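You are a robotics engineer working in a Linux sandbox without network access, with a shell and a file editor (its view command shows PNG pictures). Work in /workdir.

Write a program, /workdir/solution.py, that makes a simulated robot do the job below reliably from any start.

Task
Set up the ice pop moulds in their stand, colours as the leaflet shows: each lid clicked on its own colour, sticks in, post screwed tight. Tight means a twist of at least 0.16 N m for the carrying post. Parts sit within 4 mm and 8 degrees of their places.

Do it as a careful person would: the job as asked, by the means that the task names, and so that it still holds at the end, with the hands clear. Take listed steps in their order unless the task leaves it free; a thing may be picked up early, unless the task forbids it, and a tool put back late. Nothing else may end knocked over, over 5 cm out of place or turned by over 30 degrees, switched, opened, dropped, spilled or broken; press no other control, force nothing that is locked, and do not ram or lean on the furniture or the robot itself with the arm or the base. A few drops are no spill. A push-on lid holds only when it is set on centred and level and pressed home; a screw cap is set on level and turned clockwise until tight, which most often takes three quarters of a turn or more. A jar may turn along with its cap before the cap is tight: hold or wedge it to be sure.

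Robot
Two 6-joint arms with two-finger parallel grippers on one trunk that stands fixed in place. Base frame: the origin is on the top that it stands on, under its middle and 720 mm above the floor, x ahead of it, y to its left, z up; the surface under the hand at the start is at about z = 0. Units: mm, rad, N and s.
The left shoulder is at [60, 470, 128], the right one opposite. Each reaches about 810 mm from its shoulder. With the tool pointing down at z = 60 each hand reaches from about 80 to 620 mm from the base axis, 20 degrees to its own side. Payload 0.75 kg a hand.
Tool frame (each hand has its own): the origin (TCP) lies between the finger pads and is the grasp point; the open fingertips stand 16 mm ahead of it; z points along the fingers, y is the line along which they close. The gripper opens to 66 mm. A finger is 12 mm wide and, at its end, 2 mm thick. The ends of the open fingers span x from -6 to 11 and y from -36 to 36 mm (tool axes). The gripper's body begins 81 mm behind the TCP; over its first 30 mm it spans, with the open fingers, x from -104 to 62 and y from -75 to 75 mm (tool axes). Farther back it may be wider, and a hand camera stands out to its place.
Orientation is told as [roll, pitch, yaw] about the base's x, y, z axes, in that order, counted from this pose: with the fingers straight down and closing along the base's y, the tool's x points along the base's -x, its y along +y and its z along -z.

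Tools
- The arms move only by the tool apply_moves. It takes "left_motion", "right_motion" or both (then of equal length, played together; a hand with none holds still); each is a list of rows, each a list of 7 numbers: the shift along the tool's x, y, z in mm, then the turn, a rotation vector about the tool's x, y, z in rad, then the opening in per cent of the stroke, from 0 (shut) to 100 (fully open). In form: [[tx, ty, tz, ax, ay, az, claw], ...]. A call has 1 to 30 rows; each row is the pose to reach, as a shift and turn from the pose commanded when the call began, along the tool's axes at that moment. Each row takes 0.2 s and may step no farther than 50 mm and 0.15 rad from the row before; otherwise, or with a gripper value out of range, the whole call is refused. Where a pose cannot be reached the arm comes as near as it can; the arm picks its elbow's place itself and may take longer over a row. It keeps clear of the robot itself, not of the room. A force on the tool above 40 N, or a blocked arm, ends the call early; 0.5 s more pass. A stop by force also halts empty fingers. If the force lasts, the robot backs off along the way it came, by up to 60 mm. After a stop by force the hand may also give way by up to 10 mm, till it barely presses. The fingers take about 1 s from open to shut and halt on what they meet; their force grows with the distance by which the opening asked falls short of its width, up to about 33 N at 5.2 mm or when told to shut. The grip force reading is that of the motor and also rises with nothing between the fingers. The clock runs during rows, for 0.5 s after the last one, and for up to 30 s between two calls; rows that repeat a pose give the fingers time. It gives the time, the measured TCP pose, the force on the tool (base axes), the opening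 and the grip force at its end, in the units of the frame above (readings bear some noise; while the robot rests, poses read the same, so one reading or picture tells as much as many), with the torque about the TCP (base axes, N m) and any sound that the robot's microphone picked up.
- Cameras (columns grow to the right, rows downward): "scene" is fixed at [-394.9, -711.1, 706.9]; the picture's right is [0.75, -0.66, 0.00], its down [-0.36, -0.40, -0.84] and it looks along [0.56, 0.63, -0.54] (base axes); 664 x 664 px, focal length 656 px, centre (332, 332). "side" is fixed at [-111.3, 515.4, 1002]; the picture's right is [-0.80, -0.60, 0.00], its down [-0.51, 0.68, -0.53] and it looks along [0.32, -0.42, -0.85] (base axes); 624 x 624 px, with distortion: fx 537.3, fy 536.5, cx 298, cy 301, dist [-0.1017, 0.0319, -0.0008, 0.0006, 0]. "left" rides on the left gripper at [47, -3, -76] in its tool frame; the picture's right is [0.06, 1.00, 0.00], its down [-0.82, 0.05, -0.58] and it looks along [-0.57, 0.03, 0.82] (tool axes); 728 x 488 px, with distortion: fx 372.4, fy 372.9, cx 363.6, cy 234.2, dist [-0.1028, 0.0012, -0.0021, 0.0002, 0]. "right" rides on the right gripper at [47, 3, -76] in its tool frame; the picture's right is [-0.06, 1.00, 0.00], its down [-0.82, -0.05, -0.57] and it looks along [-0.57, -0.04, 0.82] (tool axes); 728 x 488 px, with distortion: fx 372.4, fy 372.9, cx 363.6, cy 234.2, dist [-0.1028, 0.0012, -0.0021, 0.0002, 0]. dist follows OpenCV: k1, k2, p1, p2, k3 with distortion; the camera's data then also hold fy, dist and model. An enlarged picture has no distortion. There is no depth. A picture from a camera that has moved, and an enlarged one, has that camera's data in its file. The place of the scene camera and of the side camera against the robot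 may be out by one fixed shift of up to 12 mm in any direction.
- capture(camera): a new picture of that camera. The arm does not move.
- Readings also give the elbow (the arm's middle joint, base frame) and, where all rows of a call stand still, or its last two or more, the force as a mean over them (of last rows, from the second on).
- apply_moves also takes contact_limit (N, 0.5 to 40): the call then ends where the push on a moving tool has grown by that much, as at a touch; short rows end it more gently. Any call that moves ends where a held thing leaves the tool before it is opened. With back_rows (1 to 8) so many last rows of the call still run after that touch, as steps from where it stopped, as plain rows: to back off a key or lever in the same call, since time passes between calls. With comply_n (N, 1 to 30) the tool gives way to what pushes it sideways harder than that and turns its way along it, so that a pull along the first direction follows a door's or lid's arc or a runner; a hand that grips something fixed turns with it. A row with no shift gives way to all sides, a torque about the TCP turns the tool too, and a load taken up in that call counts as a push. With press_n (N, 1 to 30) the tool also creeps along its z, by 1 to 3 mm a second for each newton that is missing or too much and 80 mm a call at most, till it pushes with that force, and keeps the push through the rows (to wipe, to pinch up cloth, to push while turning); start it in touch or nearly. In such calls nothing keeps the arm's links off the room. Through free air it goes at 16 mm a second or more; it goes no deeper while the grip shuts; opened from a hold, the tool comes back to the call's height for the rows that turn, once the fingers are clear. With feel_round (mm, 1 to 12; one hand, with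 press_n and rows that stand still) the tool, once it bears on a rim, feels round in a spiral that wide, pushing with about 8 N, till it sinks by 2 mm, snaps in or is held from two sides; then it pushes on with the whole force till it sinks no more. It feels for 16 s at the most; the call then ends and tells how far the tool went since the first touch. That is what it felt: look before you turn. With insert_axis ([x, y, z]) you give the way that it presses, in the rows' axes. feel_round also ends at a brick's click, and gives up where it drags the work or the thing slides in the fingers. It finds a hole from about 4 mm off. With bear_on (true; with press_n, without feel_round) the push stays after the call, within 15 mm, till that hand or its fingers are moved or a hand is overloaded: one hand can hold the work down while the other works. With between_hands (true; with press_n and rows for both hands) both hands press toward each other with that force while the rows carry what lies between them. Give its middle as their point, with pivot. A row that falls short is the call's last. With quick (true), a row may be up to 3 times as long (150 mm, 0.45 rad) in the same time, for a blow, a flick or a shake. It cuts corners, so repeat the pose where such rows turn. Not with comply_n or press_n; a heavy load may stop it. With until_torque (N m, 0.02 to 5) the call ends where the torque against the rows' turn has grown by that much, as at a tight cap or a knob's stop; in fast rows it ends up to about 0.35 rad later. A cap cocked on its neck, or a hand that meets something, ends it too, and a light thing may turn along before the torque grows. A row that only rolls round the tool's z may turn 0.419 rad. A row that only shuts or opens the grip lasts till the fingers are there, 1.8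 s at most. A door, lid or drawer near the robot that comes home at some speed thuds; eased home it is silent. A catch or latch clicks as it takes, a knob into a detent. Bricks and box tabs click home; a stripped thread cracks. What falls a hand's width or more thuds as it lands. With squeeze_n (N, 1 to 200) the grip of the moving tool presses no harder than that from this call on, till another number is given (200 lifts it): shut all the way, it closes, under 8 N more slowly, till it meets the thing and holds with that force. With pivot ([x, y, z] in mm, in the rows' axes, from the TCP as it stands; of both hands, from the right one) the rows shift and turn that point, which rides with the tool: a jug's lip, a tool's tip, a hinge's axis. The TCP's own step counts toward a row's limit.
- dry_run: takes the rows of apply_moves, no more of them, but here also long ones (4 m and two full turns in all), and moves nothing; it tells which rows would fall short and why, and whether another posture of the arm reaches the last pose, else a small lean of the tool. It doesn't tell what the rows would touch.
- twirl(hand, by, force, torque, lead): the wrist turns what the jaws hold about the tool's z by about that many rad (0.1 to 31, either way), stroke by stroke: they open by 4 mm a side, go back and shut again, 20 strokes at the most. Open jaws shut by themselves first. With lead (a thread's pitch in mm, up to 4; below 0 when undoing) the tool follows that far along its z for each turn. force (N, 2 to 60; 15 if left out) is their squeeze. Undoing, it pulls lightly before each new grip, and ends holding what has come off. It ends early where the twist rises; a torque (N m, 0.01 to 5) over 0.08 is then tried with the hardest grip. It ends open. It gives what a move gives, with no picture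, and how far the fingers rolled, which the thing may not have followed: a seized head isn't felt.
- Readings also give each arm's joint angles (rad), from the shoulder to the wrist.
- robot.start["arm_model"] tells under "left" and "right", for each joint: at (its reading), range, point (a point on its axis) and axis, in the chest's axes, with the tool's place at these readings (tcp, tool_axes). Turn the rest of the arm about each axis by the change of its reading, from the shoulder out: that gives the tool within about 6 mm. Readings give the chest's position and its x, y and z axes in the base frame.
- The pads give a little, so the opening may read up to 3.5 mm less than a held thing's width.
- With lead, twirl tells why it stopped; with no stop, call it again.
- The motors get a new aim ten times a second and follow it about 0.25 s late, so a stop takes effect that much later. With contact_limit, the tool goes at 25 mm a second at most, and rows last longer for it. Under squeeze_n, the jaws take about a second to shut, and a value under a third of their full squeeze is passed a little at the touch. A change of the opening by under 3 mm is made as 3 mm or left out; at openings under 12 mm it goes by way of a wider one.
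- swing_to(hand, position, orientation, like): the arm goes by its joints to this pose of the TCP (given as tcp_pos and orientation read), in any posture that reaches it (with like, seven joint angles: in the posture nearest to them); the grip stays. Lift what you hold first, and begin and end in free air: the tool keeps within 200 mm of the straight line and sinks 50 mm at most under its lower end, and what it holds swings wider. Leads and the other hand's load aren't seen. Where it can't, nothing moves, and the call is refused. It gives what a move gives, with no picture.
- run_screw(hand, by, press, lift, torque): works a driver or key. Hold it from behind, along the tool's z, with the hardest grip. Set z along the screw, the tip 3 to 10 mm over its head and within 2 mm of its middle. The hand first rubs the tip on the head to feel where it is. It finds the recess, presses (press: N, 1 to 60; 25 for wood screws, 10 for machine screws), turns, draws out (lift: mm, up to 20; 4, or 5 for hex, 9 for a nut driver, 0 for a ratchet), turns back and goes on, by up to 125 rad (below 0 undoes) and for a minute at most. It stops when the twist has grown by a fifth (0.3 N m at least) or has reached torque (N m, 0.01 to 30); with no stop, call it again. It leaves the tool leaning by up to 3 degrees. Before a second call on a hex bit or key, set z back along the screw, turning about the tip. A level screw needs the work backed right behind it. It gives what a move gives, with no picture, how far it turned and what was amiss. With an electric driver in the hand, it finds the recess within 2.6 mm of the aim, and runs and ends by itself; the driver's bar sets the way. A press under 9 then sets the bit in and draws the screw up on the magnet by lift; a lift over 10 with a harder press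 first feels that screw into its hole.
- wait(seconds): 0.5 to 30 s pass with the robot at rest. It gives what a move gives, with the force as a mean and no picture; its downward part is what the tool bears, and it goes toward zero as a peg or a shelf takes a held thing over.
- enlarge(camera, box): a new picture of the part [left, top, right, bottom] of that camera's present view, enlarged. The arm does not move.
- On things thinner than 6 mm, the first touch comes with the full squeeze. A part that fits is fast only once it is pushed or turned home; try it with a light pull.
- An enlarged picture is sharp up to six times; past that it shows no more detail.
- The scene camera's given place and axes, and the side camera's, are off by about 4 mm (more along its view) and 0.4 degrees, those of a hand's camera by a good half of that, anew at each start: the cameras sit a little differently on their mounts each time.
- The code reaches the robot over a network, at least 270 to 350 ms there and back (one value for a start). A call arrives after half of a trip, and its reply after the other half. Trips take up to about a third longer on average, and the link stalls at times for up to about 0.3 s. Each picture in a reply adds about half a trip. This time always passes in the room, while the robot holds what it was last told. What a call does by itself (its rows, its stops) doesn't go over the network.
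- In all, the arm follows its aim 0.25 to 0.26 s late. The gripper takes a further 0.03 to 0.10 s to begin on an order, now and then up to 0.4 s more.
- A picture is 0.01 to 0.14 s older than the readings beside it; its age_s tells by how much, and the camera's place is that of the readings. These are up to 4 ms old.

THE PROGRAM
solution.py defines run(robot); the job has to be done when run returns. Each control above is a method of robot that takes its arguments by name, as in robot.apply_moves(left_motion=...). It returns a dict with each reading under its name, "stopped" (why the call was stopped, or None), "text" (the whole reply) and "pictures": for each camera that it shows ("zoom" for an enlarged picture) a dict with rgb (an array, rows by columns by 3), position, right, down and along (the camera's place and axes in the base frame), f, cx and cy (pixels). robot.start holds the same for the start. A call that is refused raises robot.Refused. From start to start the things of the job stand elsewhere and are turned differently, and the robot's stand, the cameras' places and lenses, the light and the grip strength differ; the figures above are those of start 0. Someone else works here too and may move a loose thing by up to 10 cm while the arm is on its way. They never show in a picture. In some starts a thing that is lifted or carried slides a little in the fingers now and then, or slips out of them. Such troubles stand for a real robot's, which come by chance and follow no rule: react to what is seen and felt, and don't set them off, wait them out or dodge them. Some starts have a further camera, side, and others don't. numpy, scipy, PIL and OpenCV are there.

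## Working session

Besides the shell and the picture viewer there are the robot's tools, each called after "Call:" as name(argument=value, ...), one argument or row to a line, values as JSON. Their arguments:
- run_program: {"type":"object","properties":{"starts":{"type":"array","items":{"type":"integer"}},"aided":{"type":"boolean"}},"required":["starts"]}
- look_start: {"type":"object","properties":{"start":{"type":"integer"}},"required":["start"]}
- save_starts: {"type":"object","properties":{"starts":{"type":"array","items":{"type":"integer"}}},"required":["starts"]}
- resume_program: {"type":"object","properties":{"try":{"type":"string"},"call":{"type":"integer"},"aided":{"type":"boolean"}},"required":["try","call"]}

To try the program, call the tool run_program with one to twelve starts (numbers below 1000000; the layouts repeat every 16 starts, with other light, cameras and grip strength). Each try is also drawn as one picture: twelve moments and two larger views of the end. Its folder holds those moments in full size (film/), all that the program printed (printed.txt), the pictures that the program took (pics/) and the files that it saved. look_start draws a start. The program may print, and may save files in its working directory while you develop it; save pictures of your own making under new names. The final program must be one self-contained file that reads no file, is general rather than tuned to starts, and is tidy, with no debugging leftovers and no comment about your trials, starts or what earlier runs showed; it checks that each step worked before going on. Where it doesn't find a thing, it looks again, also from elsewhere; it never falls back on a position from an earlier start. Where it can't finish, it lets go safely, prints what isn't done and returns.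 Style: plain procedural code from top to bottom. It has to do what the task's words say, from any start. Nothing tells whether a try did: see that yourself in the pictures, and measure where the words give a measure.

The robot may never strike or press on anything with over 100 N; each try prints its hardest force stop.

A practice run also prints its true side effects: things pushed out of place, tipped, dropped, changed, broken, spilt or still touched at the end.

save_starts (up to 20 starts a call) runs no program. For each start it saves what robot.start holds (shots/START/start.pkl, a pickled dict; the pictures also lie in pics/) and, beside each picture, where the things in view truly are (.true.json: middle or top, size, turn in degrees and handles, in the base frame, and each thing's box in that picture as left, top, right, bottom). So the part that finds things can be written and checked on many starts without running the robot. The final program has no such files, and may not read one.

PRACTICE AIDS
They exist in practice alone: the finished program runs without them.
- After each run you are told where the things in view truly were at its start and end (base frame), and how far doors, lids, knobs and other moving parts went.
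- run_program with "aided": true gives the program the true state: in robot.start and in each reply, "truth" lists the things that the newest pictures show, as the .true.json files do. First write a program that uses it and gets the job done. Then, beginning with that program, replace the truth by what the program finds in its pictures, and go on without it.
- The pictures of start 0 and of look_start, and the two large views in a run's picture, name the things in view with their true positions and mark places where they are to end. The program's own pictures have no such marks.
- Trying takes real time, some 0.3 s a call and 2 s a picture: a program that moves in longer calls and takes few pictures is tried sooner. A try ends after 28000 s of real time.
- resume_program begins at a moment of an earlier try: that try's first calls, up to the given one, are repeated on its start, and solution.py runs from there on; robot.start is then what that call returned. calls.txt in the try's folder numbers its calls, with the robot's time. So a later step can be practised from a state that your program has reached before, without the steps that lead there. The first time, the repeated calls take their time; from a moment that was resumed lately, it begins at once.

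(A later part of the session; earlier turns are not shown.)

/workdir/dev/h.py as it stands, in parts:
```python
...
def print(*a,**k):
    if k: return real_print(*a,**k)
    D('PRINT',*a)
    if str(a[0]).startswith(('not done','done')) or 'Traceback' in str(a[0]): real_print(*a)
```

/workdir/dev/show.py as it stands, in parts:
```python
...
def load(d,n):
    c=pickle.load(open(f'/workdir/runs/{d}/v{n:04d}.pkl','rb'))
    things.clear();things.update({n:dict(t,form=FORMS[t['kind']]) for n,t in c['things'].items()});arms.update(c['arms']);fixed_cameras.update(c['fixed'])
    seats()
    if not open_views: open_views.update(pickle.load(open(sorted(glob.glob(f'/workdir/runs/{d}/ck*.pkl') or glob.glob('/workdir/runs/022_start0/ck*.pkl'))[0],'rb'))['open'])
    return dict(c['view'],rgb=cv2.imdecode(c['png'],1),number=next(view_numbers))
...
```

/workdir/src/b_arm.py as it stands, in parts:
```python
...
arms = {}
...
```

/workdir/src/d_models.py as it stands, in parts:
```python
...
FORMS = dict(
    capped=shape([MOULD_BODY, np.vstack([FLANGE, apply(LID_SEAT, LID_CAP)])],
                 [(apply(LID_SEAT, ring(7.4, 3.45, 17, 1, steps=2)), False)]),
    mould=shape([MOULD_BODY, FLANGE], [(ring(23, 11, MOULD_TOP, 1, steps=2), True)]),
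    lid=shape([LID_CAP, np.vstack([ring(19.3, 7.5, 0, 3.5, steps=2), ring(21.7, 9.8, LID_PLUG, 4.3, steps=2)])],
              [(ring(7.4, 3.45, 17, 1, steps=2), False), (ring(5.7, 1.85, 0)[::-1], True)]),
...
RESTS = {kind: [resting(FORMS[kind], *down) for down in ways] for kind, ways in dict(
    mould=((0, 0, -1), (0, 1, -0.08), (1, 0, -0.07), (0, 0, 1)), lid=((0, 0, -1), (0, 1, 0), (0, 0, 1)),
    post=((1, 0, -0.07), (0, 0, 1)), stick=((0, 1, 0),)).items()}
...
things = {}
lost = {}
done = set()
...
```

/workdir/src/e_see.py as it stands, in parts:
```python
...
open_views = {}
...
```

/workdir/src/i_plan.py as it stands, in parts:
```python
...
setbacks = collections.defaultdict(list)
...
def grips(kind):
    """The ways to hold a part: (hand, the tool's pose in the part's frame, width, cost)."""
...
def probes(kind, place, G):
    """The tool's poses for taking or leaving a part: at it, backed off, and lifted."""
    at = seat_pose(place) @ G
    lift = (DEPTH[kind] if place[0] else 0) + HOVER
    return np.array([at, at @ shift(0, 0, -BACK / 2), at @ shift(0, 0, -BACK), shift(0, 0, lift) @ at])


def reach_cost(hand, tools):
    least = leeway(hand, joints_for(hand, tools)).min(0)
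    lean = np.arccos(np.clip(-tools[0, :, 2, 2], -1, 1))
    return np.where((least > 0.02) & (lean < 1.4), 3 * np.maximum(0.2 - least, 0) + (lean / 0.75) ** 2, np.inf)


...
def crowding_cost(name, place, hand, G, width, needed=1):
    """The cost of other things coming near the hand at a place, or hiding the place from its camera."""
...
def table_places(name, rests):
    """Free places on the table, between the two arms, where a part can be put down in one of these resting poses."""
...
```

```bash
cd /workdir && cat src/l_job.py; cat dev/ev.sh dev/ev2.sh; cat dev/ed.py; cat dev/lib.py; cat dev/why.py; cat dev/show.py
```

```text
# ---------------------------------------------------------------- screwing the post on

TIGHT, KNOB_GRIP, KNOB_OPENING = 0.16, 121.0, 44.0
POST_SET_ON, POST_HOME = PLATE + 9, PLATE + 5
STROKE_BEGIN, STROKE_TURN, LEAST_TURN = -2.0, 3.6, 10.0


def on_knob(hand, height=0.0):
    """The tool's pose at that height over the post's knob, with the wrist rolled back for a stroke."""
    q = joints_for(hand, tool_pose(*apply(things["post"]["T"], (0, 0, KNOB_GRIP + height))))
    q[5] = STROKE_BEGIN + arms[hand]["offset"][5]
    return forward(hand, q)


def roll(robot, hand, by, count, **options):
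    """Roll the wrist in so many rows; it gives the reply and the torque against a clockwise turn."""
    arm = arms[hand]
    rows = [[0, 0, 0, 0, 0, by * min(k / count, 1), 100 * arm["claw"] / STROKE] for k in range(1, min(count + 4, 31))]
    reply = note(robot.apply_moves(**{hand + "_motion": rows}, **options))
    arm["aim"] = arm["aim"] @ flat(0, 0, by)
    if reply["stopped"] or options:
        take_aim(robot, hand)
    return reply, reply[hand + "_torque"][2]


def sight_post(robot, hand):
    """Measure the stand and the post on it from above; it gives the height of the post's foot."""
    view = look(robot, hand)
    if not sight_thing(view, "stand", True):
        raise missed(robot, "stand")
    stand = things["stand"]["T"]
    if not refit(view, "post", (0.5, 3, 0.01, 0.01)):
        lose("post", True)
        raise Failed("the post does not stand on its stud")
    height = apply(inv(stand), things["post"]["T"][:3, 3])[2]
    move_thing("post", stand @ shift(0, 0, np.clip(height, POST_HOME - 1, POST_SET_ON + 1)))
    return height


def tighten(robot, hand):
    """Bear on the knob and turn it in small steps; it tells whether the twist came well over what is asked."""
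    send(robot, hand, [shift(0, 0, -1.5) @ arms[hand]["aim"]])
    return any(roll(robot, hand, 0.04, 1)[1] > 2 * TIGHT + 0.01 for _ in range(15))


def close_on_knob(robot, hand):
    """Take the knob between the fingers; it tells whether they hold it."""
    glide(robot, hand, on_knob(hand))
    sight_post(robot, hand)
    settle(robot, hand, on_knob(hand))
    set_jaws(robot, hand, 0)
    return 26 < arms[hand]["width"] < 34


def undo_post(robot, hand, by):
    """Turn a post that has jammed on its thread back by at least that much."""
    for _ in range(int(by / STROKE_TURN) + 1):
        roll(robot, hand, STROKE_BEGIN + STROKE_TURN - arms[hand]["read"][5], 12)
        set_jaws(robot, hand, 0)
        roll(robot, hand, -STROKE_TURN, 26)
        set_jaws(robot, hand, KNOB_OPENING)


def screw_post(robot):
    """Turn the post clockwise by its knob, stroke by stroke, until it is tight."""
    hand = max(HANDS, key=lambda hand: leeway(hand, joints_for(hand, on_knob(hand, 25))))
    arm, post = arms[hand], things["post"]
    arm["claw"] = KNOB_OPENING
    travel(robot, hand, on_knob(hand, 35))
    sight_post(robot, hand)
    for _ in range(11):
        tight = False
        if close_on_knob(robot, hand):
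            begin = arm["read"][5]
            stopped = roll(robot, hand, STROKE_TURN, 30, press_n=6, until_torque=0.11)[0]["stopped"]
            tight = stopped and tighten(robot, hand)
            post["turned"] = post.get("turned", 0) + arm["read"][5] - begin
        set_jaws(robot, hand, KNOB_OPENING)
        if tight and post["turned"] > LEAST_TURN:
            break
        if tight:
            undo_post(robot, hand, post.pop("turned") + 1)
        roll(robot, hand, STROKE_BEGIN - arm["read"][5], 12)
    back_off(robot, hand)
    height = sight_post(robot, hand)
    if not tight or height > (POST_SET_ON + POST_HOME) / 2 + 1:
        if height > POST_SET_ON - 1.5:
            done.discard("post")
        raise Failed("the post did not screw home")


# ---------------------------------------------------------------- the job

MOST_TRIES = 12

tries = collections.Counter()


def post_tasks(order):
    """A task is (part, goals, places where it may be left on the way)."""
    goals = [("stand", flat(0, 0, yaw, POST_SET_ON)) for yaw in np.radians(np.arange(0, 360, 15))]
    return [] if "post" in done else [("post", goals, [])]


def mould_tasks(order):
    tasks = []
    for k in (2, 5, 1, 4, 0, 3):
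        name = order[k] + " mould"
        free = [[place for place in both_ways("stand", slot) if is_free(place, name)] for slot in SLOTS]
        if name not in done and free[k]:
            tasks.append((name, free[k], sum(free[:k] + free[k + 1:], [])))
    return tasks


def lid_tasks(order):
    return [(c + " lid", both_ways(c + " mould", LID_SEAT), []) for c in order
            if c + " mould" in done and c + " lid" not in done]


def stick_tasks(order):
    """The lid farthest from the block is filled first, if need be by way of a nearer one."""
    lids = sorted((c + " lid" for c in order if c + " lid" in done), key=lambda lid: -norm(middle_of(lid) - middle_of("block")))
    empty = [both_ways(lid, STICK_SEAT) for lid in lids if not guests(lid)]
    if not empty:
        return []
    return [(name, empty[0], sum(empty[1:], [])) for name in STICKS if name not in done]


def next_leg(tasks):
    """The first leg of the first task that can be done in one go, else of the cheapest: (leg, task)."""
    best = None
    for task in tasks:
        leg = plan(*task)
        if leg and (best is None or leg[0] < best[0][0]):
            best = leg, task
            if leg[0] < ONE_GO:
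                break
    return best


def work_off(robot, open_tasks, order):
    """Do the tasks of one step, a leg at a time, until none is left that can be done."""
    last = None
    while True:
        for name in list(lost):
            if name in lost and lost[name]["searches"] < 2:
                attempt(find_again, robot, name)
        tasks = [task for task in open_tasks(order) if task[0] in things and tries[task[0]] < MOST_TRIES]
        busy = [hand for hand in HANDS if arms[hand]["holds"]]
        if busy:
            tasks = [task for task in tasks if task[0] == arms[busy[0]]["holds"]]
        found = next_leg(sorted(tasks, key=lambda task: task[0] != last))
        if found:
            (_, hand, G, width, place), (last, goals, _) = found
            tries[last] += 1
            if attempt(carry, robot, last, hand, G, width, place) and any(place is goal for goal in goals):
                done.add(last)
        elif busy:
            if not attempt(put_down, robot, busy[0]) and arms[busy[0]]["holds"]:
                return
        elif any(is_loose(task[0]) for task in tasks):
            for name in [task[0] for task in tasks if is_loose(task[0])]:
                print("no hand can take the %s as it lies" % name)
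                tries[name] += MOST_TRIES // 3
                lose(name, True)
        elif not any(part["searches"] < 2 for part in lost.values()):
            return


def what_is_left(tight):
    left = [] if tight else ["the post is not screwed tight"]
    for colour in COLOURS:
        if colour + " mould" not in done:
            left.append("the %s mould is not in its slot" % colour)
        if colour + " lid" not in done:
            left.append("the %s lid is not clicked on" % colour)
        if not guests(colour + " lid"):
            left.append("the %s lid has no stick" % colour)
    return left


def run(robot):
    order, tight = [], False
    if attempt(survey, robot, order):
        for _ in range(4):
            work_off(robot, post_tasks, order)
            tight = "post" in done and attempt(screw_post, robot)
            if tight:
                break
        for open_tasks in (mould_tasks, lid_tasks, stick_tasks):
            work_off(robot, open_tasks, order)
    for hand in HANDS:
        attempt(park, robot, hand)
    left = what_is_left(tight)
    print("not done: " + "; ".join(left) if left else "done")
#!/bin/bash
for d in /workdir/runs/$1*; do echo "== $(basename $d): $(grep -c ' plan ' $d/dev.txt) legs; $(grep END $d/dev.txt | cut -c1-32)"; grep -e FAILED -e '!! [as]' -e LOST -e REFUSED -e CRASH -e 'PUT' -e 'PRINT no ' $d/dev.txt | grep -v -e "'heard': 'snap'" -e 'torque against' -e "None {'stops so far" | cut -c1-140 | head -${2:-25}; done
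#!/bin/bash
# usage: ev2.sh RUNDIR : story of troubles
grep -e FAILED -e '!! [as]' -e LOST -e REFUSED -e CRASH -e 'PUT' -e 'PRINT no ' -e DROP -e 'dropped at' -e 'recall .* (' /workdir/runs/$1/dev.txt | grep -v -e "'heard'" -e 'torque grew' -e "None {'stops so far" -e 'slipped out' -e ' DROP ' | sed -e 's/FAILED in//' -e 's/^\[\([0-9]*\) [0-9]*\] */\1 /' | cut -c1-110
def sub(f,a,b):
    f='/workdir/src/'+[x for x in __import__('os').listdir('/workdir/src') if x.startswith(f+'_')][0] if len(f)==1 else f
    s=open(f).read();assert s.count(a)==1,(f,a,s.count(a));open(f,'w').write(s.replace(a,b))
import glob,pickle,sys,json,time
exec(''.join(open(f).read() for f in sorted(glob.glob('/workdir/src/*.py'))))
sys.path.insert(0,'/workdir/dev');from u import sheet
np.set_printoptions(precision=2,suppress=True,linewidth=170)
def draw(view,form,T,im=None,col=(255,0,255),screens=(),most=300,r=14):
    im=view['rgb'].astype(np.uint8).copy() if im is None else im
    e=outline(view,form,T,screens,most)
    if len(e['X']):
        for u in pixels(view,apply(T,e['X'])): cv2.circle(im,(int(u[0]*16),int(u[1]*16)),r,col,-1,cv2.LINE_AA,4)
    return im
def drawall(view):
    im=view['rgb'].astype(np.uint8).copy()
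    for n,t in things.items():
        if n!='robot': draw(view,t['form'],t['T'],im,(255,0,255) if t['colour'] not in('purple','red') else (0,255,255),screens_for(view,[n]),120 if t['kind'] in('lid','mould','stick') else 300,12)
    return im
def truth(s):
    o={};st=[]
    for c in('scene','side','left','right'):
        t=json.load(open(f'/workdir/shots/{s%16}/pics/000_{c}.true.json'))
        for x in (t if isinstance(t,list) else t['things']):
            if 'stick' in x['name']:
                if x['centre'] not in [y['centre'] for y in st]: st.append(x)
            else: o[x['name']]=x
    return o,st
def T3(T): return f"({T[0,3]:.1f},{T[1,3]:.1f},{T[2,3]:.1f}|{np.degrees(heading(T)):.1f} t{np.degrees(angle(T[:3,2],UP)):.1f})"
exec(open('/workdir/dev/lib.py').read())
def gd(G): return f"{'xy'[int(abs(G[1,1])>.5)]}{np.degrees(np.arctan2(G[2,0],-G[2,2])):.0f}"
f=sys.argv[1];f=f if f.endswith('pkl') else sorted(glob.glob(f'/workdir/runs/{f}/ck*.pkl'))[0]
c=pickle.load(open(f,'rb'));things.update({n:dict(t,form=FORMS[t['kind']]) for n,t in c['things'].items()});arms.update(c['arms']);open_views.update(c['open'])
name=sys.argv[2];kind=things[name]['kind'];place=place_of(name)
for h,G,w,co in grips(kind):
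    P=probes(kind,place,G);q=joints_for(h,P);lee=leeway(h,q)
    if lee.min()>-0.15 and P[0,2,2]<-0.2:
        cl={n:min(gap(hand_shape(round(w+10)),T,t['form'],t['T']) for T in P) for n,t in things.items() if n!=name}
        print(h,gd(G),'yaw',round(np.degrees(heading(P[0]@pose(FINGERS_DOWN)))),'lee',lee.round(2),q[lee.argmin()].round(1),{n:round(v) for n,v in cl.items() if v<5},round(min(clearance(h,T,w+10,None,[name]) for T in P),1))
# usage: show.py run_dir:n,n,... [..] [-c cols] [-s scale] [-k x0,y0,x1,y1]  -> v/a.png (annotated if there, else drawn from the pickle)
exec(open('/workdir/dev/lib.py').read())
import os
def seats():
    for n,t in things.items():
        if t['host'] and 'seat' not in t:
            L=inv(things[t['host']]['T'])@t['T']
            c=dict(mould=SLOTS,lid=[LID_SEAT],stick=STICK_SEATS if t['host']=='block' else [STICK_SEAT],post=[level(L)@shift(0,0,64)])[t['kind']]
            t['seat']=min([S@H for S in c for H in (np.eye(4),HALF_TURN)],key=lambda S:norm(S[:3,3]-L[:3,3])+50*norm(S[:3,0]-L[:3,0]))
def load(d,n):
    c=pickle.load(open(f'/workdir/runs/{d}/v{n:04d}.pkl','rb'))
    things.clear();things.update({n:dict(t,form=FORMS[t['kind']]) for n,t in c['things'].items()});arms.update(c['arms']);fixed_cameras.update(c['fixed'])
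    seats()
    if not open_views: open_views.update(pickle.load(open(sorted(glob.glob(f'/workdir/runs/{d}/ck*.pkl') or glob.glob('/workdir/runs/022_start0/ck*.pkl'))[0],'rb'))['open'])
    return dict(c['view'],rgb=cv2.imdecode(c['png'],1),number=next(view_numbers))
if __name__=='__main__' and sys.argv[0].endswith('show.py'):
    a=sys.argv[1:];opt={'-c':'3','-s':'1','-k':None,'-r':'0'}
    for k in list(opt):
        if k in a: i=a.index(k);opt[k]=a[i+1];del a[i:i+2]
    ims=[]
    for x in a:
        d,ns=x.split(':');have=sorted(int(f[-8:-4]) for f in glob.glob(f'/workdir/runs/{d}/v*.pkl'))
        for n in ns.split(','):
            sel=[h for h in have if int(n.split('-')[0])<=h<=int(n.split('-')[-1])] if n[0]!='l' else have[-int(n[1:]):]
            for n in sel:
                f=f'/workdir/runs/{d}/s{n:04d}.jpg'
                im=load(d,n)['rgb'] if opt['-r']=='1' else cv2.imread(f)[...,::-1] if os.path.exists(f) else drawall(load(d,n))
                if opt['-k']: x0,y0,x1,y1=map(int,opt['-k'].split(','));im=im[y0:y1,x0:x1]
                im=cv2.resize(im,None,fx=float(opt['-s']),fy=float(opt['-s']),interpolation=cv2.INTER_AREA if float(opt['-s'])<1 else cv2.INTER_CUBIC)
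                cv2.putText(im,str(n),(3,14),0,0.5,(0,0,255),1,cv2.LINE_AA);ims.append(im)
    sheet(ims,min(int(opt['-c']),len(ims)),'/workdir/v/a.png')
```

```bash
cd /workdir && for s in 47 49 50 52; do echo "== $s"; dev/ev2.sh 043_start$s | head -60; done; ls runs/043_start47/ck* | tr '\n' ' '
```

```text
== 47
83 PRINT no hand can take the post as it lies
83 LOST post True
93 recall post (49.5,72.2,8.6|61.9 t86.5)
99 pick there is no room for that grip on the post
109 dropped at [245.8, -13.7, 201.4]
111 LOST post True
123 recall post (349.9,153.0,8.7|-109.8 t86.5)
123 PRINT no hand can take the post as it lies
123 LOST post True
176 find_again the post cannot be found
230 find_again the post cannot be found
241 dropped at [349.8, -65.8, 225.6]
243 LOST yellow mould True
248 recall yellow mould (413.6,29.3,7.7|-100.0 t85.7)
250 recall post (253.1,21.1,7.3|-95.0 t86.1)
293 dropped at [414.6, 219.6, 201.3]
295 LOST blue mould True
301 recall blue mould (413.2,222.4,-1.0|129.7 t0.6)
361 PRINT no hand can take the yellow mould as it lies
361 LOST yellow mould True
366 recall yellow mould (413.1,30.8,7.4|-100.3 t86.1)
366 PRINT no hand can take the yellow mould as it lies
366 LOST yellow mould True
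372 recall yellow mould (413.2,30.2,6.5|-100.3 t86.0)
372 PRINT no hand can take the yellow mould as it lies
372 LOST yellow mould True
378 recall yellow mould (413.4,30.5,6.6|-100.3 t86.0)
389 dropped at [378.5, -302.0, 155.0]
391 LOST red lid True
395 recall red lid (400.9,-290.0,1.5|162.0 t0.2)
482 dropped at [254.2, -487.6, 129.8]
484 LOST blue lid True
489 recall blue lid (252.7,-491.2,2.0|172.1 t0.2)
567 dropped at [258.8, -9.8, 235.6]
569 LOST stick 1 True
621 find_again the stick 1 cannot be found
637 put the stick 2 did not go in
667 find_again the stick 1 cannot be found
678 put the stick 2 did not go in
688 put the stick 2 did not go in
736 dropped at [259.4, -155.5, 262.8]
738 LOST stick 3 True
791 find_again the stick 3 cannot be found
812 put the stick 4 did not go in
840 find_again the stick 3 cannot be found
869 line_up the blue lid is not where it was
873 dropped at [386.8, -123.5, 276.1]
875 LOST stick 4 True
879 recall stick 4 (415.3,-199.3,4.1|-6.0 t90.0)
888 dropped at [210.2, -371.5, 229.0]
890 LOST stick 5 True
897 recall stick 5 (143.7,-549.5,3.8|-64.3 t89.6)
916 put the stick 6 did not go in
941 line_up the blue lid is not where it was
944 dropped at [335.6, -490.7, 283.2]
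946 LOST stick 6 True
951 recall stick 6 (148.7,-548.6,26.3|-65.3 t90.0)
975 put the stick 6 did not go in
1008 line_up the green lid is not where it was
1032 pick there is no room for that grip on the stick 4
== 49
271 dropped at [310.2, 109.2, 198.7]
273 LOST red mould True
279 recall red mould (364.9,121.3,6.9|-67.6 t86.4)
305 pick there is no room for that grip on the red mould
305 PRINT no hand can take the red mould as it lies
305 LOST red mould True
310 recall red mould (364.1,122.1,5.7|-67.6 t85.7)
440 dropped at [112.7, -88.3, 48.5]
442 LOST green lid True
448 recall green lid (111.5,-82.0,0.7|59.1 t0.1)
568 dropped at [148.9, -34.3, 200.1]
570 LOST orange lid True
578 recall orange lid (148.4,-39.5,-0.4|26.1 t0.1)
624 dropped at [242.6, -199.2, 235.4]
626 LOST stick 1 True
632 recall stick 1 (355.3,-246.3,3.2|-15.9 t90.2)
641 dropped at [276.1, -220.8, 230.0]
643 LOST stick 2 True
696 find_again the stick 2 cannot be found
768 find_again the stick 2 cannot be found
783 dropped at [312.3, 105.5, 252.5]
785 LOST stick 3 True
834 find_again the stick 3 cannot be found
908 find_again the stick 3 cannot be found
936 put the stick 4 did not go in
948 put the stick 4 did not go in
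967 put the stick 4 did not go in
975 line_up the red lid is not where it was
990 put the stick 4 did not go in
1001 line_up the red lid is not where it was
1014 line_up the red lid is not where it was
1014 PUT DOWN
1029 LOST stick 4 True
1029 put the stick 4 did not stay in its place
1080 find_again the stick 4 cannot be found
1103 put the stick 5 did not go in
1112 recall stick 4 (369.1,150.6,62.4|113.1 t90.0)
1140 dropped at [310.8, 105.1, 249.6]
1142 LOST stick 5 True
1188 find_again the stick 5 cannot be found
1260 find_again the stick 5 cannot be found
1281 !! apply_moves stopped in row 6 (left hand): the force on the tool passed its limit at 40 N (the readings
1284 put the stick 6 did not go in
1291 put the stick 6 did not go in
1291 PUT DOWN
1302 LOST stick 6 True
1302 put the stick 6 did not stay in its place
1311 recall stick 6 (142.4,-132.3,3.1|102.7 t90.2)
1321 !! apply_moves stopped in row 5 (right hand): the held thing left the tool; the commanded pose is now the
1322 LOST stick 6 True
1328 recall stick 6 (135.6,-122.9,2.8|102.8 t90.1)
1328 PRINT no hand can take the stick 1 as it lies
1328 LOST stick 1 True
1328 PRINT no hand can take the stick 4 as it lies
1328 LOST stick 4 True
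1328 PRINT no hand can take the stick 6 as it lies
1328 LOST stick 6 True
1333 recall stick 1 (371.8,-243.9,3.2|-8.5 t90.1)
1341 recall stick 4 (428.4,263.4,2.6|166.7 t90.1)
1348 recall stick 6 (135.5,-123.4,2.9|102.9 t90.1)
== 50
86 dropped at [278.9, -132.7, 160.2]
88 LOST post True
95 recall post (324.0,-74.5,7.8|-44.1 t86.0)
228 dropped at [365.1, 102.0, 225.5]
230 LOST orange mould True
235 recall orange mould (368.6,128.2,7.7|-130.7 t85.8)
295 put the green mould did not go in
302 dropped at [237.1, 163.4, 106.0]
305 put the green mould did not go in
319 PRINT no hand can take the orange mould as it lies
319 LOST orange mould True
324 recall orange mould (369.1,127.9,7.6|-130.6 t85.4)
324 PRINT no hand can take the orange mould as it lies
324 LOST orange mould True
328 recall orange mould (369.4,127.9,7.3|-130.5 t85.4)
328 PRINT no hand can take the orange mould as it lies
328 LOST orange mould True
332 recall orange mould (369.2,128.3,7.3|-130.5 t85.4)
345 dropped at [115.8, -28.5, 152.7]
347 LOST red lid True
352 recall red lid (185.4,-20.6,-0.4|1.5 t0.1)
392 dropped at [386.0, -189.4, 174.1]
394 LOST yellow lid True
399 recall yellow lid (352.1,-230.6,19.3|141.9 t179.9)
413 !! apply_moves stopped in row 2 (left hand): the held thing left the tool; the commanded pose is now the m
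416 pick the fingers did not close on the green lid
430 dropped at [194.0, -13.2, 142.9]
432 LOST purple lid True
438 recall purple lid (58.1,-39.3,17.0|58.7 t179.7)
444 pick there is no room for that grip on the green lid
456 LOST green lid True
461 recall green lid (398.9,44.2,-0.7|126.1 t0.3)
531 PRINT no hand can take the yellow lid as it lies
531 LOST yellow lid True
531 PRINT no hand can take the purple lid as it lies
531 LOST purple lid True
538 recall yellow lid (350.1,-229.9,16.8|141.2 t179.7)
543 recall purple lid (60.7,-41.1,18.3|57.4 t179.9)
543 PRINT no hand can take the yellow lid as it lies
543 LOST yellow lid True
543 PRINT no hand can take the purple lid as it lies
543 LOST purple lid True
549 recall yellow lid (350.9,-230.6,16.8|141.8 t179.5)
554 recall purple lid (59.9,-38.9,17.2|57.9 t179.7)
554 PRINT no hand can take the yellow lid as it lies
554 LOST yellow lid True
554 PRINT no hand can take the purple lid as it lies
554 LOST purple lid True
560 recall yellow lid (350.5,-230.7,16.6|141.5 t179.5)
565 recall purple lid (60.3,-39.0,17.3|58.4 t179.8)
576 dropped at [46.8, -146.1, 224.8]
578 LOST stick 1 True
623 find_again the stick 1 cannot be found
690 find_again the stick 1 cannot be found
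771 dropped at [193.3, -93.2, 222.9]
773 LOST stick 4 True
779 recall stick 4 (128.1,-136.5,3.6|-87.2 t90.1)
== 52
83 dropped at [434.1, -112.3, 146.4]
85 LOST post True
90 recall post (473.7,-49.3,8.3|-42.1 t86.2)
269 dropped at [302.6, 363.0, 303.2]
271 LOST blue mould True
277 recall blue mould (314.6,459.5,19.8|55.3 t85.7)
409 dropped at [200.8, 80.4, 155.3]
411 LOST green lid True
420 recall green lid (168.5,169.2,-1.1|169.2 t0.3)
628 dropped at [225.7, 16.0, 234.5]
630 LOST stick 1 True
681 find_again the stick 1 cannot be found
689 dropped at [250.5, -94.5, 261.1]
691 LOST stick 2 True
721 recall stick 1 (256.0,-118.9,3.6|-97.7 t90.1)
775 find_again the stick 2 cannot be found
855 find_again the stick 2 cannot be found
923 dropped at [224.2, 98.9, 228.6]
925 LOST stick 4 True
930 recall stick 4 (179.5,-10.7,3.5|30.1 t90.1)
968 dropped at [222.5, 89.8, 229.8]
970 LOST stick 5 True
976 recall stick 5 (28.8,45.0,3.8|-89.0 t90.0)
1105 put the stick 1 did not go in
1117 put the stick 1 did not go in
1135 PRINT no hand can take the stick 4 as it lies
1135 LOST stick 4 True
1135 PRINT no hand can take the stick 5 as it lies
1135 LOST stick 5 True
1141 recall stick 4 (28.6,47.0,3.3|-89.7 t90.1)
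1146 recall stick 5 (178.1,-11.6,3.2|28.2 t90.1)
1146 PRINT no hand can take the stick 4 as it lies
1146 LOST stick 4 True
1146 PRINT no hand can take the stick 5 as it lies
1146 LOST stick 5 True
1150 recall stick 4 (28.2,44.2,3.3|-87.2 t90.0)
1161 recall stick 5 (178.6,-12.0,3.3|28.2 t90.1)
1161 PRINT no hand can take the stick 4 as it lies
1161 LOST stick 4 True
1161 PRINT no hand can take the stick 5 as it lies
1161 LOST stick 5 True
1165 recall stick 4 (29.5,47.7,3.4|-89.7 t90.0)
1170 recall stick 5 (177.8,-11.0,3.0|28.2 t90.0)
runs/043_start47/ck0064.pkl runs/043_start47/ck0083.pkl runs/043_start47/ck0093.pkl runs/043_start47/ck0099.pkl runs/043_start47/ck0123.pkl runs/043_start47/ck0230.pkl runs/043_start47/ck0248.pkl runs/043_start47/ck0265.pkl runs/043_start47/ck0286.pkl runs/043_start47/ck0301.pkl runs/043_start47/ck0320.pkl runs/043_start47/ck0340.pkl runs/043_start47/ck0361.pkl runs/043_start47/ck0366.pkl runs/043_start47/ck0372.pkl runs/043_start47/ck0378.pkl runs/043_start47/ck0395.pkl runs/043_start47/ck0421.pkl runs/043_start47/ck0446.pkl runs/043_start47/ck0470.pkl runs/043_start47/ck0489.pkl runs/043_start47/ck0517.pkl runs/043_start47/ck0538.pkl runs/043_start47/ck0555.pkl runs/043_start47/ck0621.pkl runs/043_start47/ck0667.pkl runs/043_start47/ck0678.pkl runs/043_start47/ck0688.pkl runs/043_start47/ck0701.pkl runs/043_start47/ck0723.pkl runs/043_start47/ck0791.pkl runs/043_start47/ck0840.pkl runs/043_start47/ck0853.pkl runs/043_start47/ck0869.pkl runs/043_start47/ck0879.pkl runs/043_start47/ck0897.pkl runs/043_start47/ck0916.pkl runs/043_start47/ck0927.pkl runs/043_start47/ck0941.pkl runs/043_start47/ck0951.pkl runs/043_start47/ck0975.pkl runs/043_start47/ck0988.pkl runs/043_start47/ck1008.pkl runs/043_start47/ck1025.pkl runs/043_start47/ck1032.pkl runs/043_start47/ck1048.pkl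 runs/043_start47/ck1098.pkl runs/043_start47/ck1138.pkl runs/043_start47/ck1196.pkl runs/043_start47/ck1248.pkl runs/043_start47/ck1325.pkl runs/043_start47/ck1332.pkl runs/043_start47/ck1338.pkl runs/043_start47/ck1341.pkl 
```

```bash
cd /workdir && python dev/show.py 043_start47:574-577,740-744 043_start49:646-650,787-791,1144-1148 043_start52:637-641 -c 4 -s 0.62 -r 1 && python -c "
from PIL import Image;print(Image.open('/workdir/v/a.png').size)"; python dev/why.py runs/043_start50/ck0531.pkl 'yellow lid' | head -30
```

```text
(1804, 909)
right x-160 yaw -128 lee [0.16 0.22 0.21 0.21] [0.6 0.1 2.3 0.2 0.4 2.7] {} 4.7
right x-160 yaw -128 lee [0.18 0.22 0.2  0.21] [0.6 0.1 2.3 0.2 0.5 2.7] {} 16.0
right x-146 yaw -128 lee [-0.1  -0.05  0.02 -0.05] [0.6 0.1 2.4 1.2 0.2 1.7] {} 1.7
right x-146 yaw -128 lee [-0.09 -0.04  0.03 -0.04] [0.6 0.1 2.4 1.2 0.2 1.7] {} 11.7
right x-135 yaw -128 lee [0.08 0.05 0.03 0.02] [0.5 0.  2.5 2.1 0.3 0.7] {} -18.4
right x-135 yaw -128 lee [0.08 0.05 0.03 0.02] [0.5 0.  2.5 2.1 0.3 0.7] {} -10.0
right x-123 yaw -128 lee [0.19 0.14 0.08 0.21] [0.4 0.  2.8 2.4 0.7 0.3] {} -117.4
right x-123 yaw -128 lee [0.2  0.13 0.07 0.2 ] [ 0.4 -0.   2.8  2.4  0.7  0.3] {} -110.9
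right x-110 yaw -128 lee [0.14 0.09 0.02 0.15] [ 0.3  0.3  2.8  2.5  1.2 -0. ] {'robot': -15} -217.8
right x-110 yaw -128 lee [0.15 0.08 0.   0.14] [ 0.3  0.3  2.8  2.5  1.2 -0. ] {'robot': -15} -213.7
right x135 yaw -128 lee [-0.06 -0.05 -0.05 -0.05] [ 0.7  0.8  1.2 -0.1  1.9  3. ] {} 0.1
right x135 yaw -128 lee [-0.06 -0.05 -0.07 -0.05] [ 0.8  0.9  0.9 -0.1  2.1  3. ] {} 8.5
right x146 yaw -128 lee [-0.06 -0.06 -0.05 -0.06] [ 0.7  0.7  1.4 -0.1  1.7  3. ] {} 1.7
right x146 yaw -128 lee [-0.06 -0.06 -0.05 -0.06] [ 0.7  0.7  1.4 -0.1  1.7  3. ] {} 11.6
right x160 yaw -128 lee [-0.05 -0.05 -0.04 -0.04] [ 0.7  0.5  1.7 -0.1  1.4  3. ] {} 4.7
right x160 yaw -128 lee [-0.05 -0.05 -0.04 -0.04] [ 0.7  0.5  1.6 -0.1  1.4  3. ] {} 15.9
right x180 yaw -128 lee [0.01 0.01 0.01 0.01] [ 0.7  0.3  2.  -0.   0.9  2.9] {} 10.3
right x180 yaw -128 lee [0.01 0.01 0.01 0.01] [ 0.7  0.3  2.  -0.   0.9  2.9] {} 22.3
right x-160 yaw 52 lee [0.61 0.59 0.51 0.61] [ 0.7  0.5  1.5 -0.1  1.5 -0.2] {} 4.7
right x-160 yaw 52 lee [0.62 0.58 0.49 0.6 ] [ 0.7  0.5  1.5 -0.1  1.5 -0.2] {} 15.9
right x-146 yaw 52 lee [0.37 0.29 0.2  0.32] [ 0.7  0.7  1.2 -0.1  1.8 -0.2] {} 1.7
right x-146 yaw 52 lee [0.36 0.27 0.18 0.31] [ 0.8  0.7  1.2 -0.1  1.9 -0.2] {} 11.6
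right x-135 yaw 52 lee [ 0.15  0.05 -0.06  0.1 ] [ 0.8  0.9  0.9 -0.1  2.1 -0.2] {} -19.5
right x-135 yaw 52 lee [ 0.13  0.03 -0.08  0.09] [ 0.8  0.9  0.9 -0.1  2.1 -0.2] {} -11.0
right x135 yaw 52 lee [ 0.06  0.03  0.02 -0.  ] [ 0.6  0.   2.5  2.1  0.3 -2.3] {} 0.1
right x135 yaw 52 lee [ 0.05  0.03  0.02 -0.  ] [ 0.5 -0.   2.5  2.   0.3 -2.3] {} 8.6
right x146 yaw 52 lee [-0.09 -0.04  0.03 -0.04] [ 0.6  0.1  2.4  1.1  0.2 -1.4] {} 1.7
right x146 yaw 52 lee [-0.08 -0.03  0.04 -0.03] [ 0.6  0.1  2.4  1.1  0.2 -1.3] {} 11.7
right x160 yaw 52 lee [0.18 0.26 0.34 0.26] [ 0.6  0.1  2.2  0.2  0.5 -0.4] {} 4.7
right x160 yaw 52 lee [0.19 0.27 0.35 0.27] [ 0.6  0.1  2.2  0.2  0.5 -0.4] {} 16.0
```

View /workdir/v/a.png

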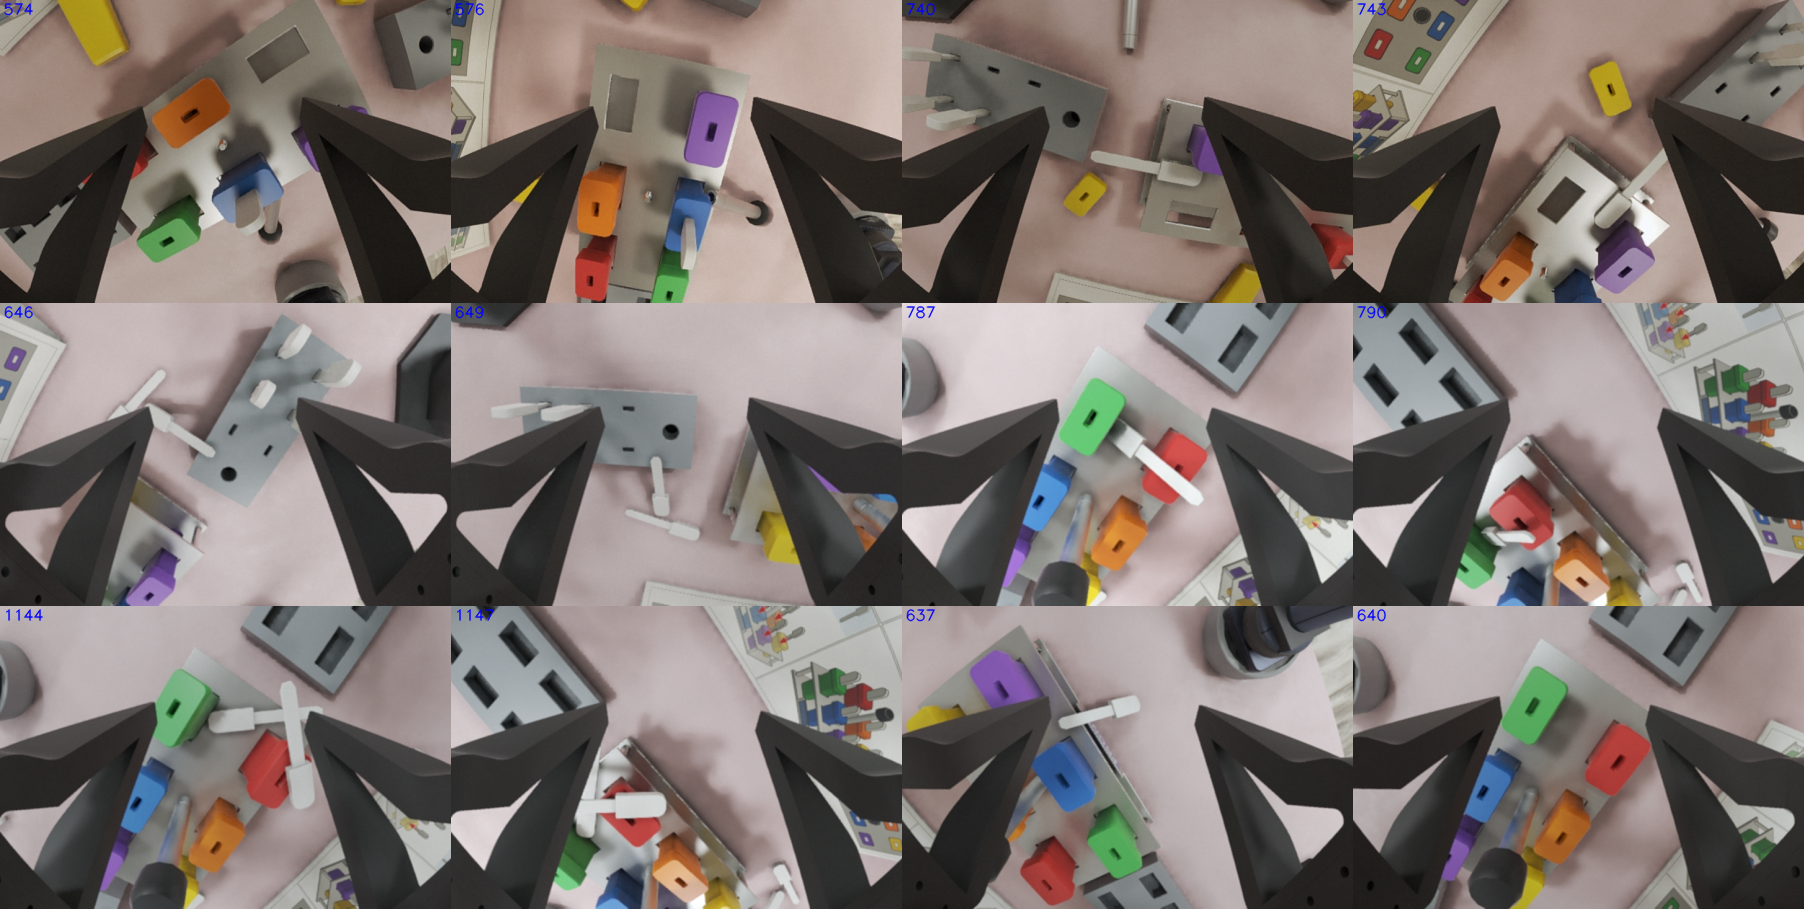

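```bash
cd /workdir && awk -F'[][ ]' '$2>=1076 && $2<=1135' runs/043_start52/dev.txt | cut -c1-150 | grep -v CHECKPOINT | head -90; echo; awk -F'[][ ]' '$2>=779' runs/043_start50/dev.txt | cut -c1-150 | grep -v -e CHECKPOINT -e ' fit ' | head -40
```

```text
[1081 3093]     fit capped q0.74 n78 seen0.41 [-0.3  1.6 -1.6] [ 0.  -0.2 -0.1]
[1081 3093]     fit stick q1.00 n50 seen0.47 [-0.2 -0.6  0.6] [ 0.4 -1.4 -0.3]
[1081 3093]     fit stick q0.41 n16 seen0.44 [ 1.3 -4.4  0. ] [  0.1   0.1 -19. ]
[1081 3093]     fit stick q0.38 n15 seen0.45 [ 1.5 -7.9  1.5] [11.2 -1.3 -9.4]
[1081 3093]     fit stick q0.63 n26 seen0.51 [-9.8  3.1 -1.2] [  0.3  -0.1 -36.2]
[1081 3093]     fit stick q0.56 n24 seen0.56 [-3.6  7.4 -6.7] [  6.6  -0.7 -30.6]
[1081 3093]     fit stick q0.00 n0 seen0.25 [0. 0. 0.] [ 0.  0. -0.]
[1081 3093]     fit stick q0.00 n0 seen0.25 [0. 0. 0.] [0. 0. 0.]
[1081 3093]     fit stick q0.33 n15 seen0.46 [-3.7  3.5 -0.7] [0.  0.1 3.2]
[1081 3093]     fit stick q0.37 n19 seen0.63 [ 1.6  3.7 -0.8] [-30.1  -5.8 -22.1]
[1081 3093]     fit stick q0.33 n15 seen0.59 [-2.  -6.8 -0.4] [-0.   0.  12.1]
[1081 3093]     fit stick q0.43 n21 seen0.65 [  0.7 -10.6  -1.4] [15.9 19.  13.7]
[1081 3093]   recall stick 2 None
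[1083 3099]     fit capped q0.79 n64 seen0.31 [ 0.   0.  -0.7] [-0.4 -1.1  0.1]
[1083 3099]     fit stick q0.95 n76 seen0.50 [ 1.1 -0.8  0.4] [ 0.6 -1.2 -0.1]
[1084 3102]   settle [ 0.5  0.9 -0.8] F [-4.3 13.  -7.6]
[1085 3103]   jaws left 0 -> 18.7 33.1
[1086 3108] line_up
[1090 3120]     fit stick q0.72 n83 seen0.69 [-0.4  0.1  0.9] [0.2 1.7 0.4]
[1090 3120]   load True [  6.5  -0.2 100.1] axis [ -1.5   0.2 -57.3]
[1090 3120]     fit capped q0.71 n79 seen0.51 [ 3.3 -1.7  0.5] [ 0.3 -0.4  0.4]
[1093 3127]   settle [-0.7  1.3 -1.5] F [-5.1  9.7 -8. ]
[1094 3127]   !! enlarge None {'2.11 times; it has an f, cx and cy of its own': ''}
[1094 3127]     fit stick q0.63 n115 seen0.70 [-0.1  0.2  0.2] [ 0.  -0.   0.1]
[1094 3127]   load True [  6.3  -0.1 100.3] axis [ -1.5   0.2 -57.3]
[1094 3127]     fit capped q0.92 n119 seen0.50 [-0.2 -0.2  0.1] [ 0.4 -0.9  0.3]
[1100 3138]   settle [-1.2  0.3 -0.8] F [-6.  10.5 -8.9]
[1101 3141]   lower 57.0 -> 58.0 True F [-4.4  8.6 -7.8]
[1103 3146]   lower 0 -> 9.1 False F [-4.7 10.6 -5.4]
[1105 3153] FAILED in put the stick 1 did not go in
[1105 3153] PRINT the stick 1 did not go in
[1105 3153] plan stick 1 (310.9,21.9,127.3|-89.6 t0.1) 1.1 left x-1 orange lid (312.3,22.4,41.7|-89.7 t1.0)
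[1105 3153] line_up
[1107 3154]     fit stick q0.72 n81 seen0.67 [-0.2 -0.2  0.2] [0.  0.2 0.1]
[1107 3154]   load True [  6.4  -0.3 100.5] axis [ -1.6   0.2 -57.3]
[1107 3154]     fit capped q0.71 n79 seen0.51 [ 0.7 -0.3  1.1] [-0.1 -0.5  0.6]
[1111 3163]   settle [-0.6  0.2 -2.5] F [ 13.6 -22.4  11.6]
[1112 3163]   !! enlarge None {'2.11 times; it has an f, cx and cy of its own': ''}
[1112 3163]     fit stick q0.60 n108 seen0.69 [-0.3  0.  -0.2] [-0.1  0.1  0.3]
[1112 3163]   load True [  6.3  -0.  100.3] axis [ -1.7   0.1 -57.3]
[1112 3163]     fit capped q0.95 n122 seen0.49 [-0.4  0.  -0.1] [ 0.3 -1.4  0.4]
[1112 3163]   settle [-0.2  0.   0.8] F [ 13.6 -22.4  11.6]
[1114 3168]   lower 57.0 -> 47.0 True F [ 12.3 -21.9   9.5]
[1115 3172]   lower 0 -> 6.8 False F [0.8 0.2 1.5]
[1117 3178] FAILED in put the stick 1 did not go in
[1117 3178] PRINT the stick 1 did not go in
[1117 3178] plan stick 1 (309.7,22.6,130.8|-89.5 t0.1) 1.9 left x-2 orange lid (313.2,22.0,42.1|-89.5 t1.5)
[1117 3178] line_up
[1119 3180]     fit stick q0.77 n83 seen0.64 [ 0.  -0.1  0.6] [0.1 0.1 0.5]
[1119 3180]   load True [  6.5  -0.2 100.9] axis [ -1.8   0.1 -57.3]
[1119 3180]     fit capped q0.69 n77 seen0.51 [0.7 1.6 0.5] [-0.  -0.3  0.6]
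[1122 3188]   settle [0.  1.2 2.2] F [-0.1  0.4 -0.7]
[1123 3188]   !! enlarge None {'2.10 times; it has an f, cx and cy of its own': ''}
[1123 3188]     fit stick q0.65 n110 seen0.65 [ 0.   0.  -0.5] [-0.2 -0.2  0.2]
[1123 3188]   load True [  6.3   0.1 100.4] axis [ -1.7  -0.1 -57.3]
[1123 3188]     fit capped q0.94 n120 seen0.49 [-0.8  0.9  0.4] [ 0.2 -1.7  0.4]
[1130 3201]   settle [-0.7 -0.1 -2.9] F [ 12.2 -21.1   8.6]
[1131 3203]   lower 57.0 -> 55.2 True F [  8.6 -14.9   4.5]
[1132 3207]   lower 0 -> -1.9 True F [  9.8 -17.2   4. ]
[1132 3207] let_go
[1133 3209]   jaws left 29.6 -> 29.7 0.0
[1135 3212]     fit capped q0.87 n94 seen0.41 [-0.3  0.2 -0.5] [-0.1  0.   0.7]
[1135 3212]     fit stick q0.98 n51 seen0.48 [ 0.4 -0.5  0.3] [-0.1  1.  -0.5]
[1135 3212] PRINT no hand can take the stick 4 as it lies
[1135 3212] LOST stick 4 True
[1135 3212] PRINT no hand can take the stick 5 as it lies
[1135 3212] LOST stick 5 True
[1135 3212] find_again

[779 2308]   recall stick 4 (128.1,-136.5,3.6|-87.2 t90.1)
[779 2308] plan stick 5 (74.5,-239.0,8.6|-78.5 t0.0) 3.1 right x45 blue lid (238.4,70.3,40.3|-90.4 t1.0)
[779 2308] pick
[783 2330]   recall stick 1 None
[786 2339]   settle [-0.3 -0.3 -0.4] F [ 0.5  2.1 -1.9]
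[787 2340]   jaws right 0 -> 18.7 33.2
[788 2344] line_up
[792 2356]   load True [-64.   -0.3  73.5] axis [ 41.3   0.2 -39.8]
[793 2359]   settle [-0.4 -1.2 -0.9] F [ 1.2 18.4  6.7]
[794 2359]   !! enlarge None {'2.43 times; it has an f, cx and cy of its own': ''}
[794 2359]   load True [-64.6   0.   73.6] axis [ 41.5   0.1 -39.5]
[796 2363]   settle [0.2 0.  1.6] F [  1.  -18.1  -7.4]
[797 2365]   lower 57.0 -> 56.6 True F [-0.4 -4.2 -4.2]
[798 2369]   lower 0 -> 0.6 True F [ 0.5 11.8  1.5]
[798 2369] let_go
[799 2370]   jaws right 29.6 -> 29.9 0.1
[804 2387] PRINT not done: the orange mould is not in its slot; the orange lid is not clicked on; the orange lid has no stick; the yellow lid is not c
[804 2387] END real 2706s {'robot': '(0.0,0.0,0.0|0.0 t0.0)', 'stand': '(279.0,69.2,-2.3|89.9 t0.0)', 'leaflet': '(484.9,155.2,0.0|0.7 t0.0)', 'block'
```

```bash
cd /workdir && cp -r src src_bak_0850 && cat > dev/t30.py <<'EOF'
exec(open('/workdir/dev/lib.py').read())
def gd(G): return f"{'xy'[int(abs(G[1,1])>.5)]}{np.degrees(np.arctan2(G[2,0],-G[2,2])):.0f}"
def ck(f):
    c=pickle.load(open('/workdir/runs/'+f+'.pkl','rb'));things.clear();lost.clear();done.clear();setbacks.clear()
    things.update({n:dict(t,form=FORMS[t['kind']]) for n,t in c['things'].items()});arms.update(c['arms']);open_views.update(c['open']);done.update(c['done']);return c['extra']['order']
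if sys.argv[0].endswith('t30.py'):
    order=ck('043_start50/ck0531')
    name='yellow lid';kind='lid'
    ch=grips(kind);G=np.array([c[1] for c in ch]);left=np.array([c[0]=='left' for c in ch])
    for rest in RESTS[kind][:2]:
        P=table_places(name,[rest]);print(len(P),rest.round(2))
        ok={}
        for p in P[::3]:
            r=np.zeros(len(G));r[left]=reach_cost('left',probes(kind,p,G[left]));r[~left]=reach_cost('right',probes(kind,p,G[~left]))
            for g in np.flatnonzero(r<np.inf):
                k=(ch[g][0],gd(G[g]),ch[g][3])
                if 40<abs(int(k[1][1:]))<170 and k[1][0]=='x' and ok.get(k,(0,0))[1]<2:
                    a,b=ok.get(k,(0,0));ok[k]=(a+1,b+(crowding_cost(name,p,*ch[g][:3])<np.inf))
        print(ok)
EOF
python dev/t30.py
```

```text
404 [[ 1.  0.  0. -0.]
 [ 0.  1. -0.  0.]
 [ 0.  0.  1.  0.]
 [ 0.  0.  0.  1.]]
{('left', 'x-70', 0.2): (69, 0), ('left', 'x-57', 0.2): (13, np.int64(2)), ('left', 'x-45', 0.2): (20, np.int64(2)), ('left', 'x45', 0.2): (19, np.int64(2)), ('right', 'x45', 0.2): (49, np.int64(2)), ('right', 'x57', 0.2): (127, 0), ('right', 'x70', 0.2): (119, 0), ('right', 'x-70', 0.2): (102, 0), ('right', 'x-57', 0.2): (47, np.int64(2)), ('right', 'x-45', 0.2): (50, np.int64(2)), ('left', 'x57', 0.2): (107, 0), ('left', 'x70', 0.2): (101, 0)}
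415 [[ 1.   -0.    0.   -0.  ]
 [ 0.   -0.01  1.   -8.5 ]
 [-0.   -1.   -0.01 15.42]
 [ 0.    0.    0.    1.  ]]
{('left', 'x-160', 0.2): (45, 0), ('right', 'x-160', 0.2): (44, 0), ('left', 'x-160', 2.0): (43, 0), ('right', 'x-160', 2.0): (45, 0), ('left', 'x-146', 0.2): (20, np.int64(2)), ('right', 'x-146', 0.2): (26, np.int64(2)), ('left', 'x-146', 2.0): (19, np.int64(2)), ('right', 'x-146', 2.0): (25, np.int64(2)), ('left', 'x-135', 0.2): (21, np.int64(2)), ('right', 'x-135', 0.2): (34, np.int64(2)), ('left', 'x-135', 2.0): (21, np.int64(2)), ('right', 'x-135', 2.0): (27, np.int64(2)), ('left', 'x-123', 0.2): (19, np.int64(2)), ('right', 'x-123', 0.2): (12, np.int64(2)), ('left', 'x-123', 2.0): (11, np.int64(2)), ('right', 'x-123', 2.0): (12, np.int64(2)), ('left', 'x-110', 0.2): (3, np.int64(2)), ('right', 'x-110', 0.2): (4, np.int64(2)), ('left', 'x-110', 2.0): (3, np.int64(2)), ('right', 'x-110', 2.0): (4, np.int64(2)), ('left', 'x-90', 0.2): (5, np.int64(2)), ('right', 'x-90', 0.2): (5, np.int64(2)), ('left', 'x-70', 0.2): (13, np.int64(2)), ('right', 'x-70', 0.2): (31, np.int64(2)), ('left', 'x-57', 0.2): (25, np.int64(2)), ('right', 'x-57', 0.2): (34, np.int64(2)), ('left', 'x-45', 0.2): (22, np.int64(2)), ('right', 'x-45', 0.2): (29, np.int64(2)), ('left', 'x45', 0.2): (22, np.int64(2)), ('right', 'x45', 0.2): (29, np.int64(2)), ('left', 'x57', 0.2): (20, np.int64(2)), ('right', 'x57', 0.2): (31, np.int64(2)), ('left', 'x70', 0.2): (3, np.int64(2)), ('right', 'x70', 0.2): (5, np.int64(2)), ('left', 'x90', 0.2): (4, np.int64(2)), ('right', 'x90', 0.2): (3, np.int64(2)), ('left', 'x110', 0.2): (14, np.int64(2)), ('right', 'x110', 0.2): (18, np.int64(2)), ('left', 'x110', 2.0): (14, np.int64(2)), ('right', 'x110', 2.0): (18, np.int64(2)), ('left', 'x123', 0.2): (22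, np.int64(2)), ('right', 'x123', 0.2): (45, np.int64(2)), ('left', 'x123', 2.0): (22, np.int64(2)), ('right', 'x123', 2.0): (32, np.int64(2)), ('left', 'x135', 0.2): (21, np.int64(2)), ('right', 'x135', 0.2): (27, np.int64(2)), ('left', 'x135', 2.0): (21, np.int64(2)), ('right', 'x135', 2.0): (27, np.int64(2)), ('left', 'x146', 0.2): (64, 0), ('right', 'x146', 0.2): (65, 0), ('left', 'x146', 2.0): (64, 0), ('right', 'x146', 2.0): (63, 0), ('left', 'x160', 0.2): (59, 0), ('right', 'x160', 0.2): (56, 0), ('left', 'x160', 2.0): (58, 0), ('right', 'x160', 2.0): (56, 0)}
```

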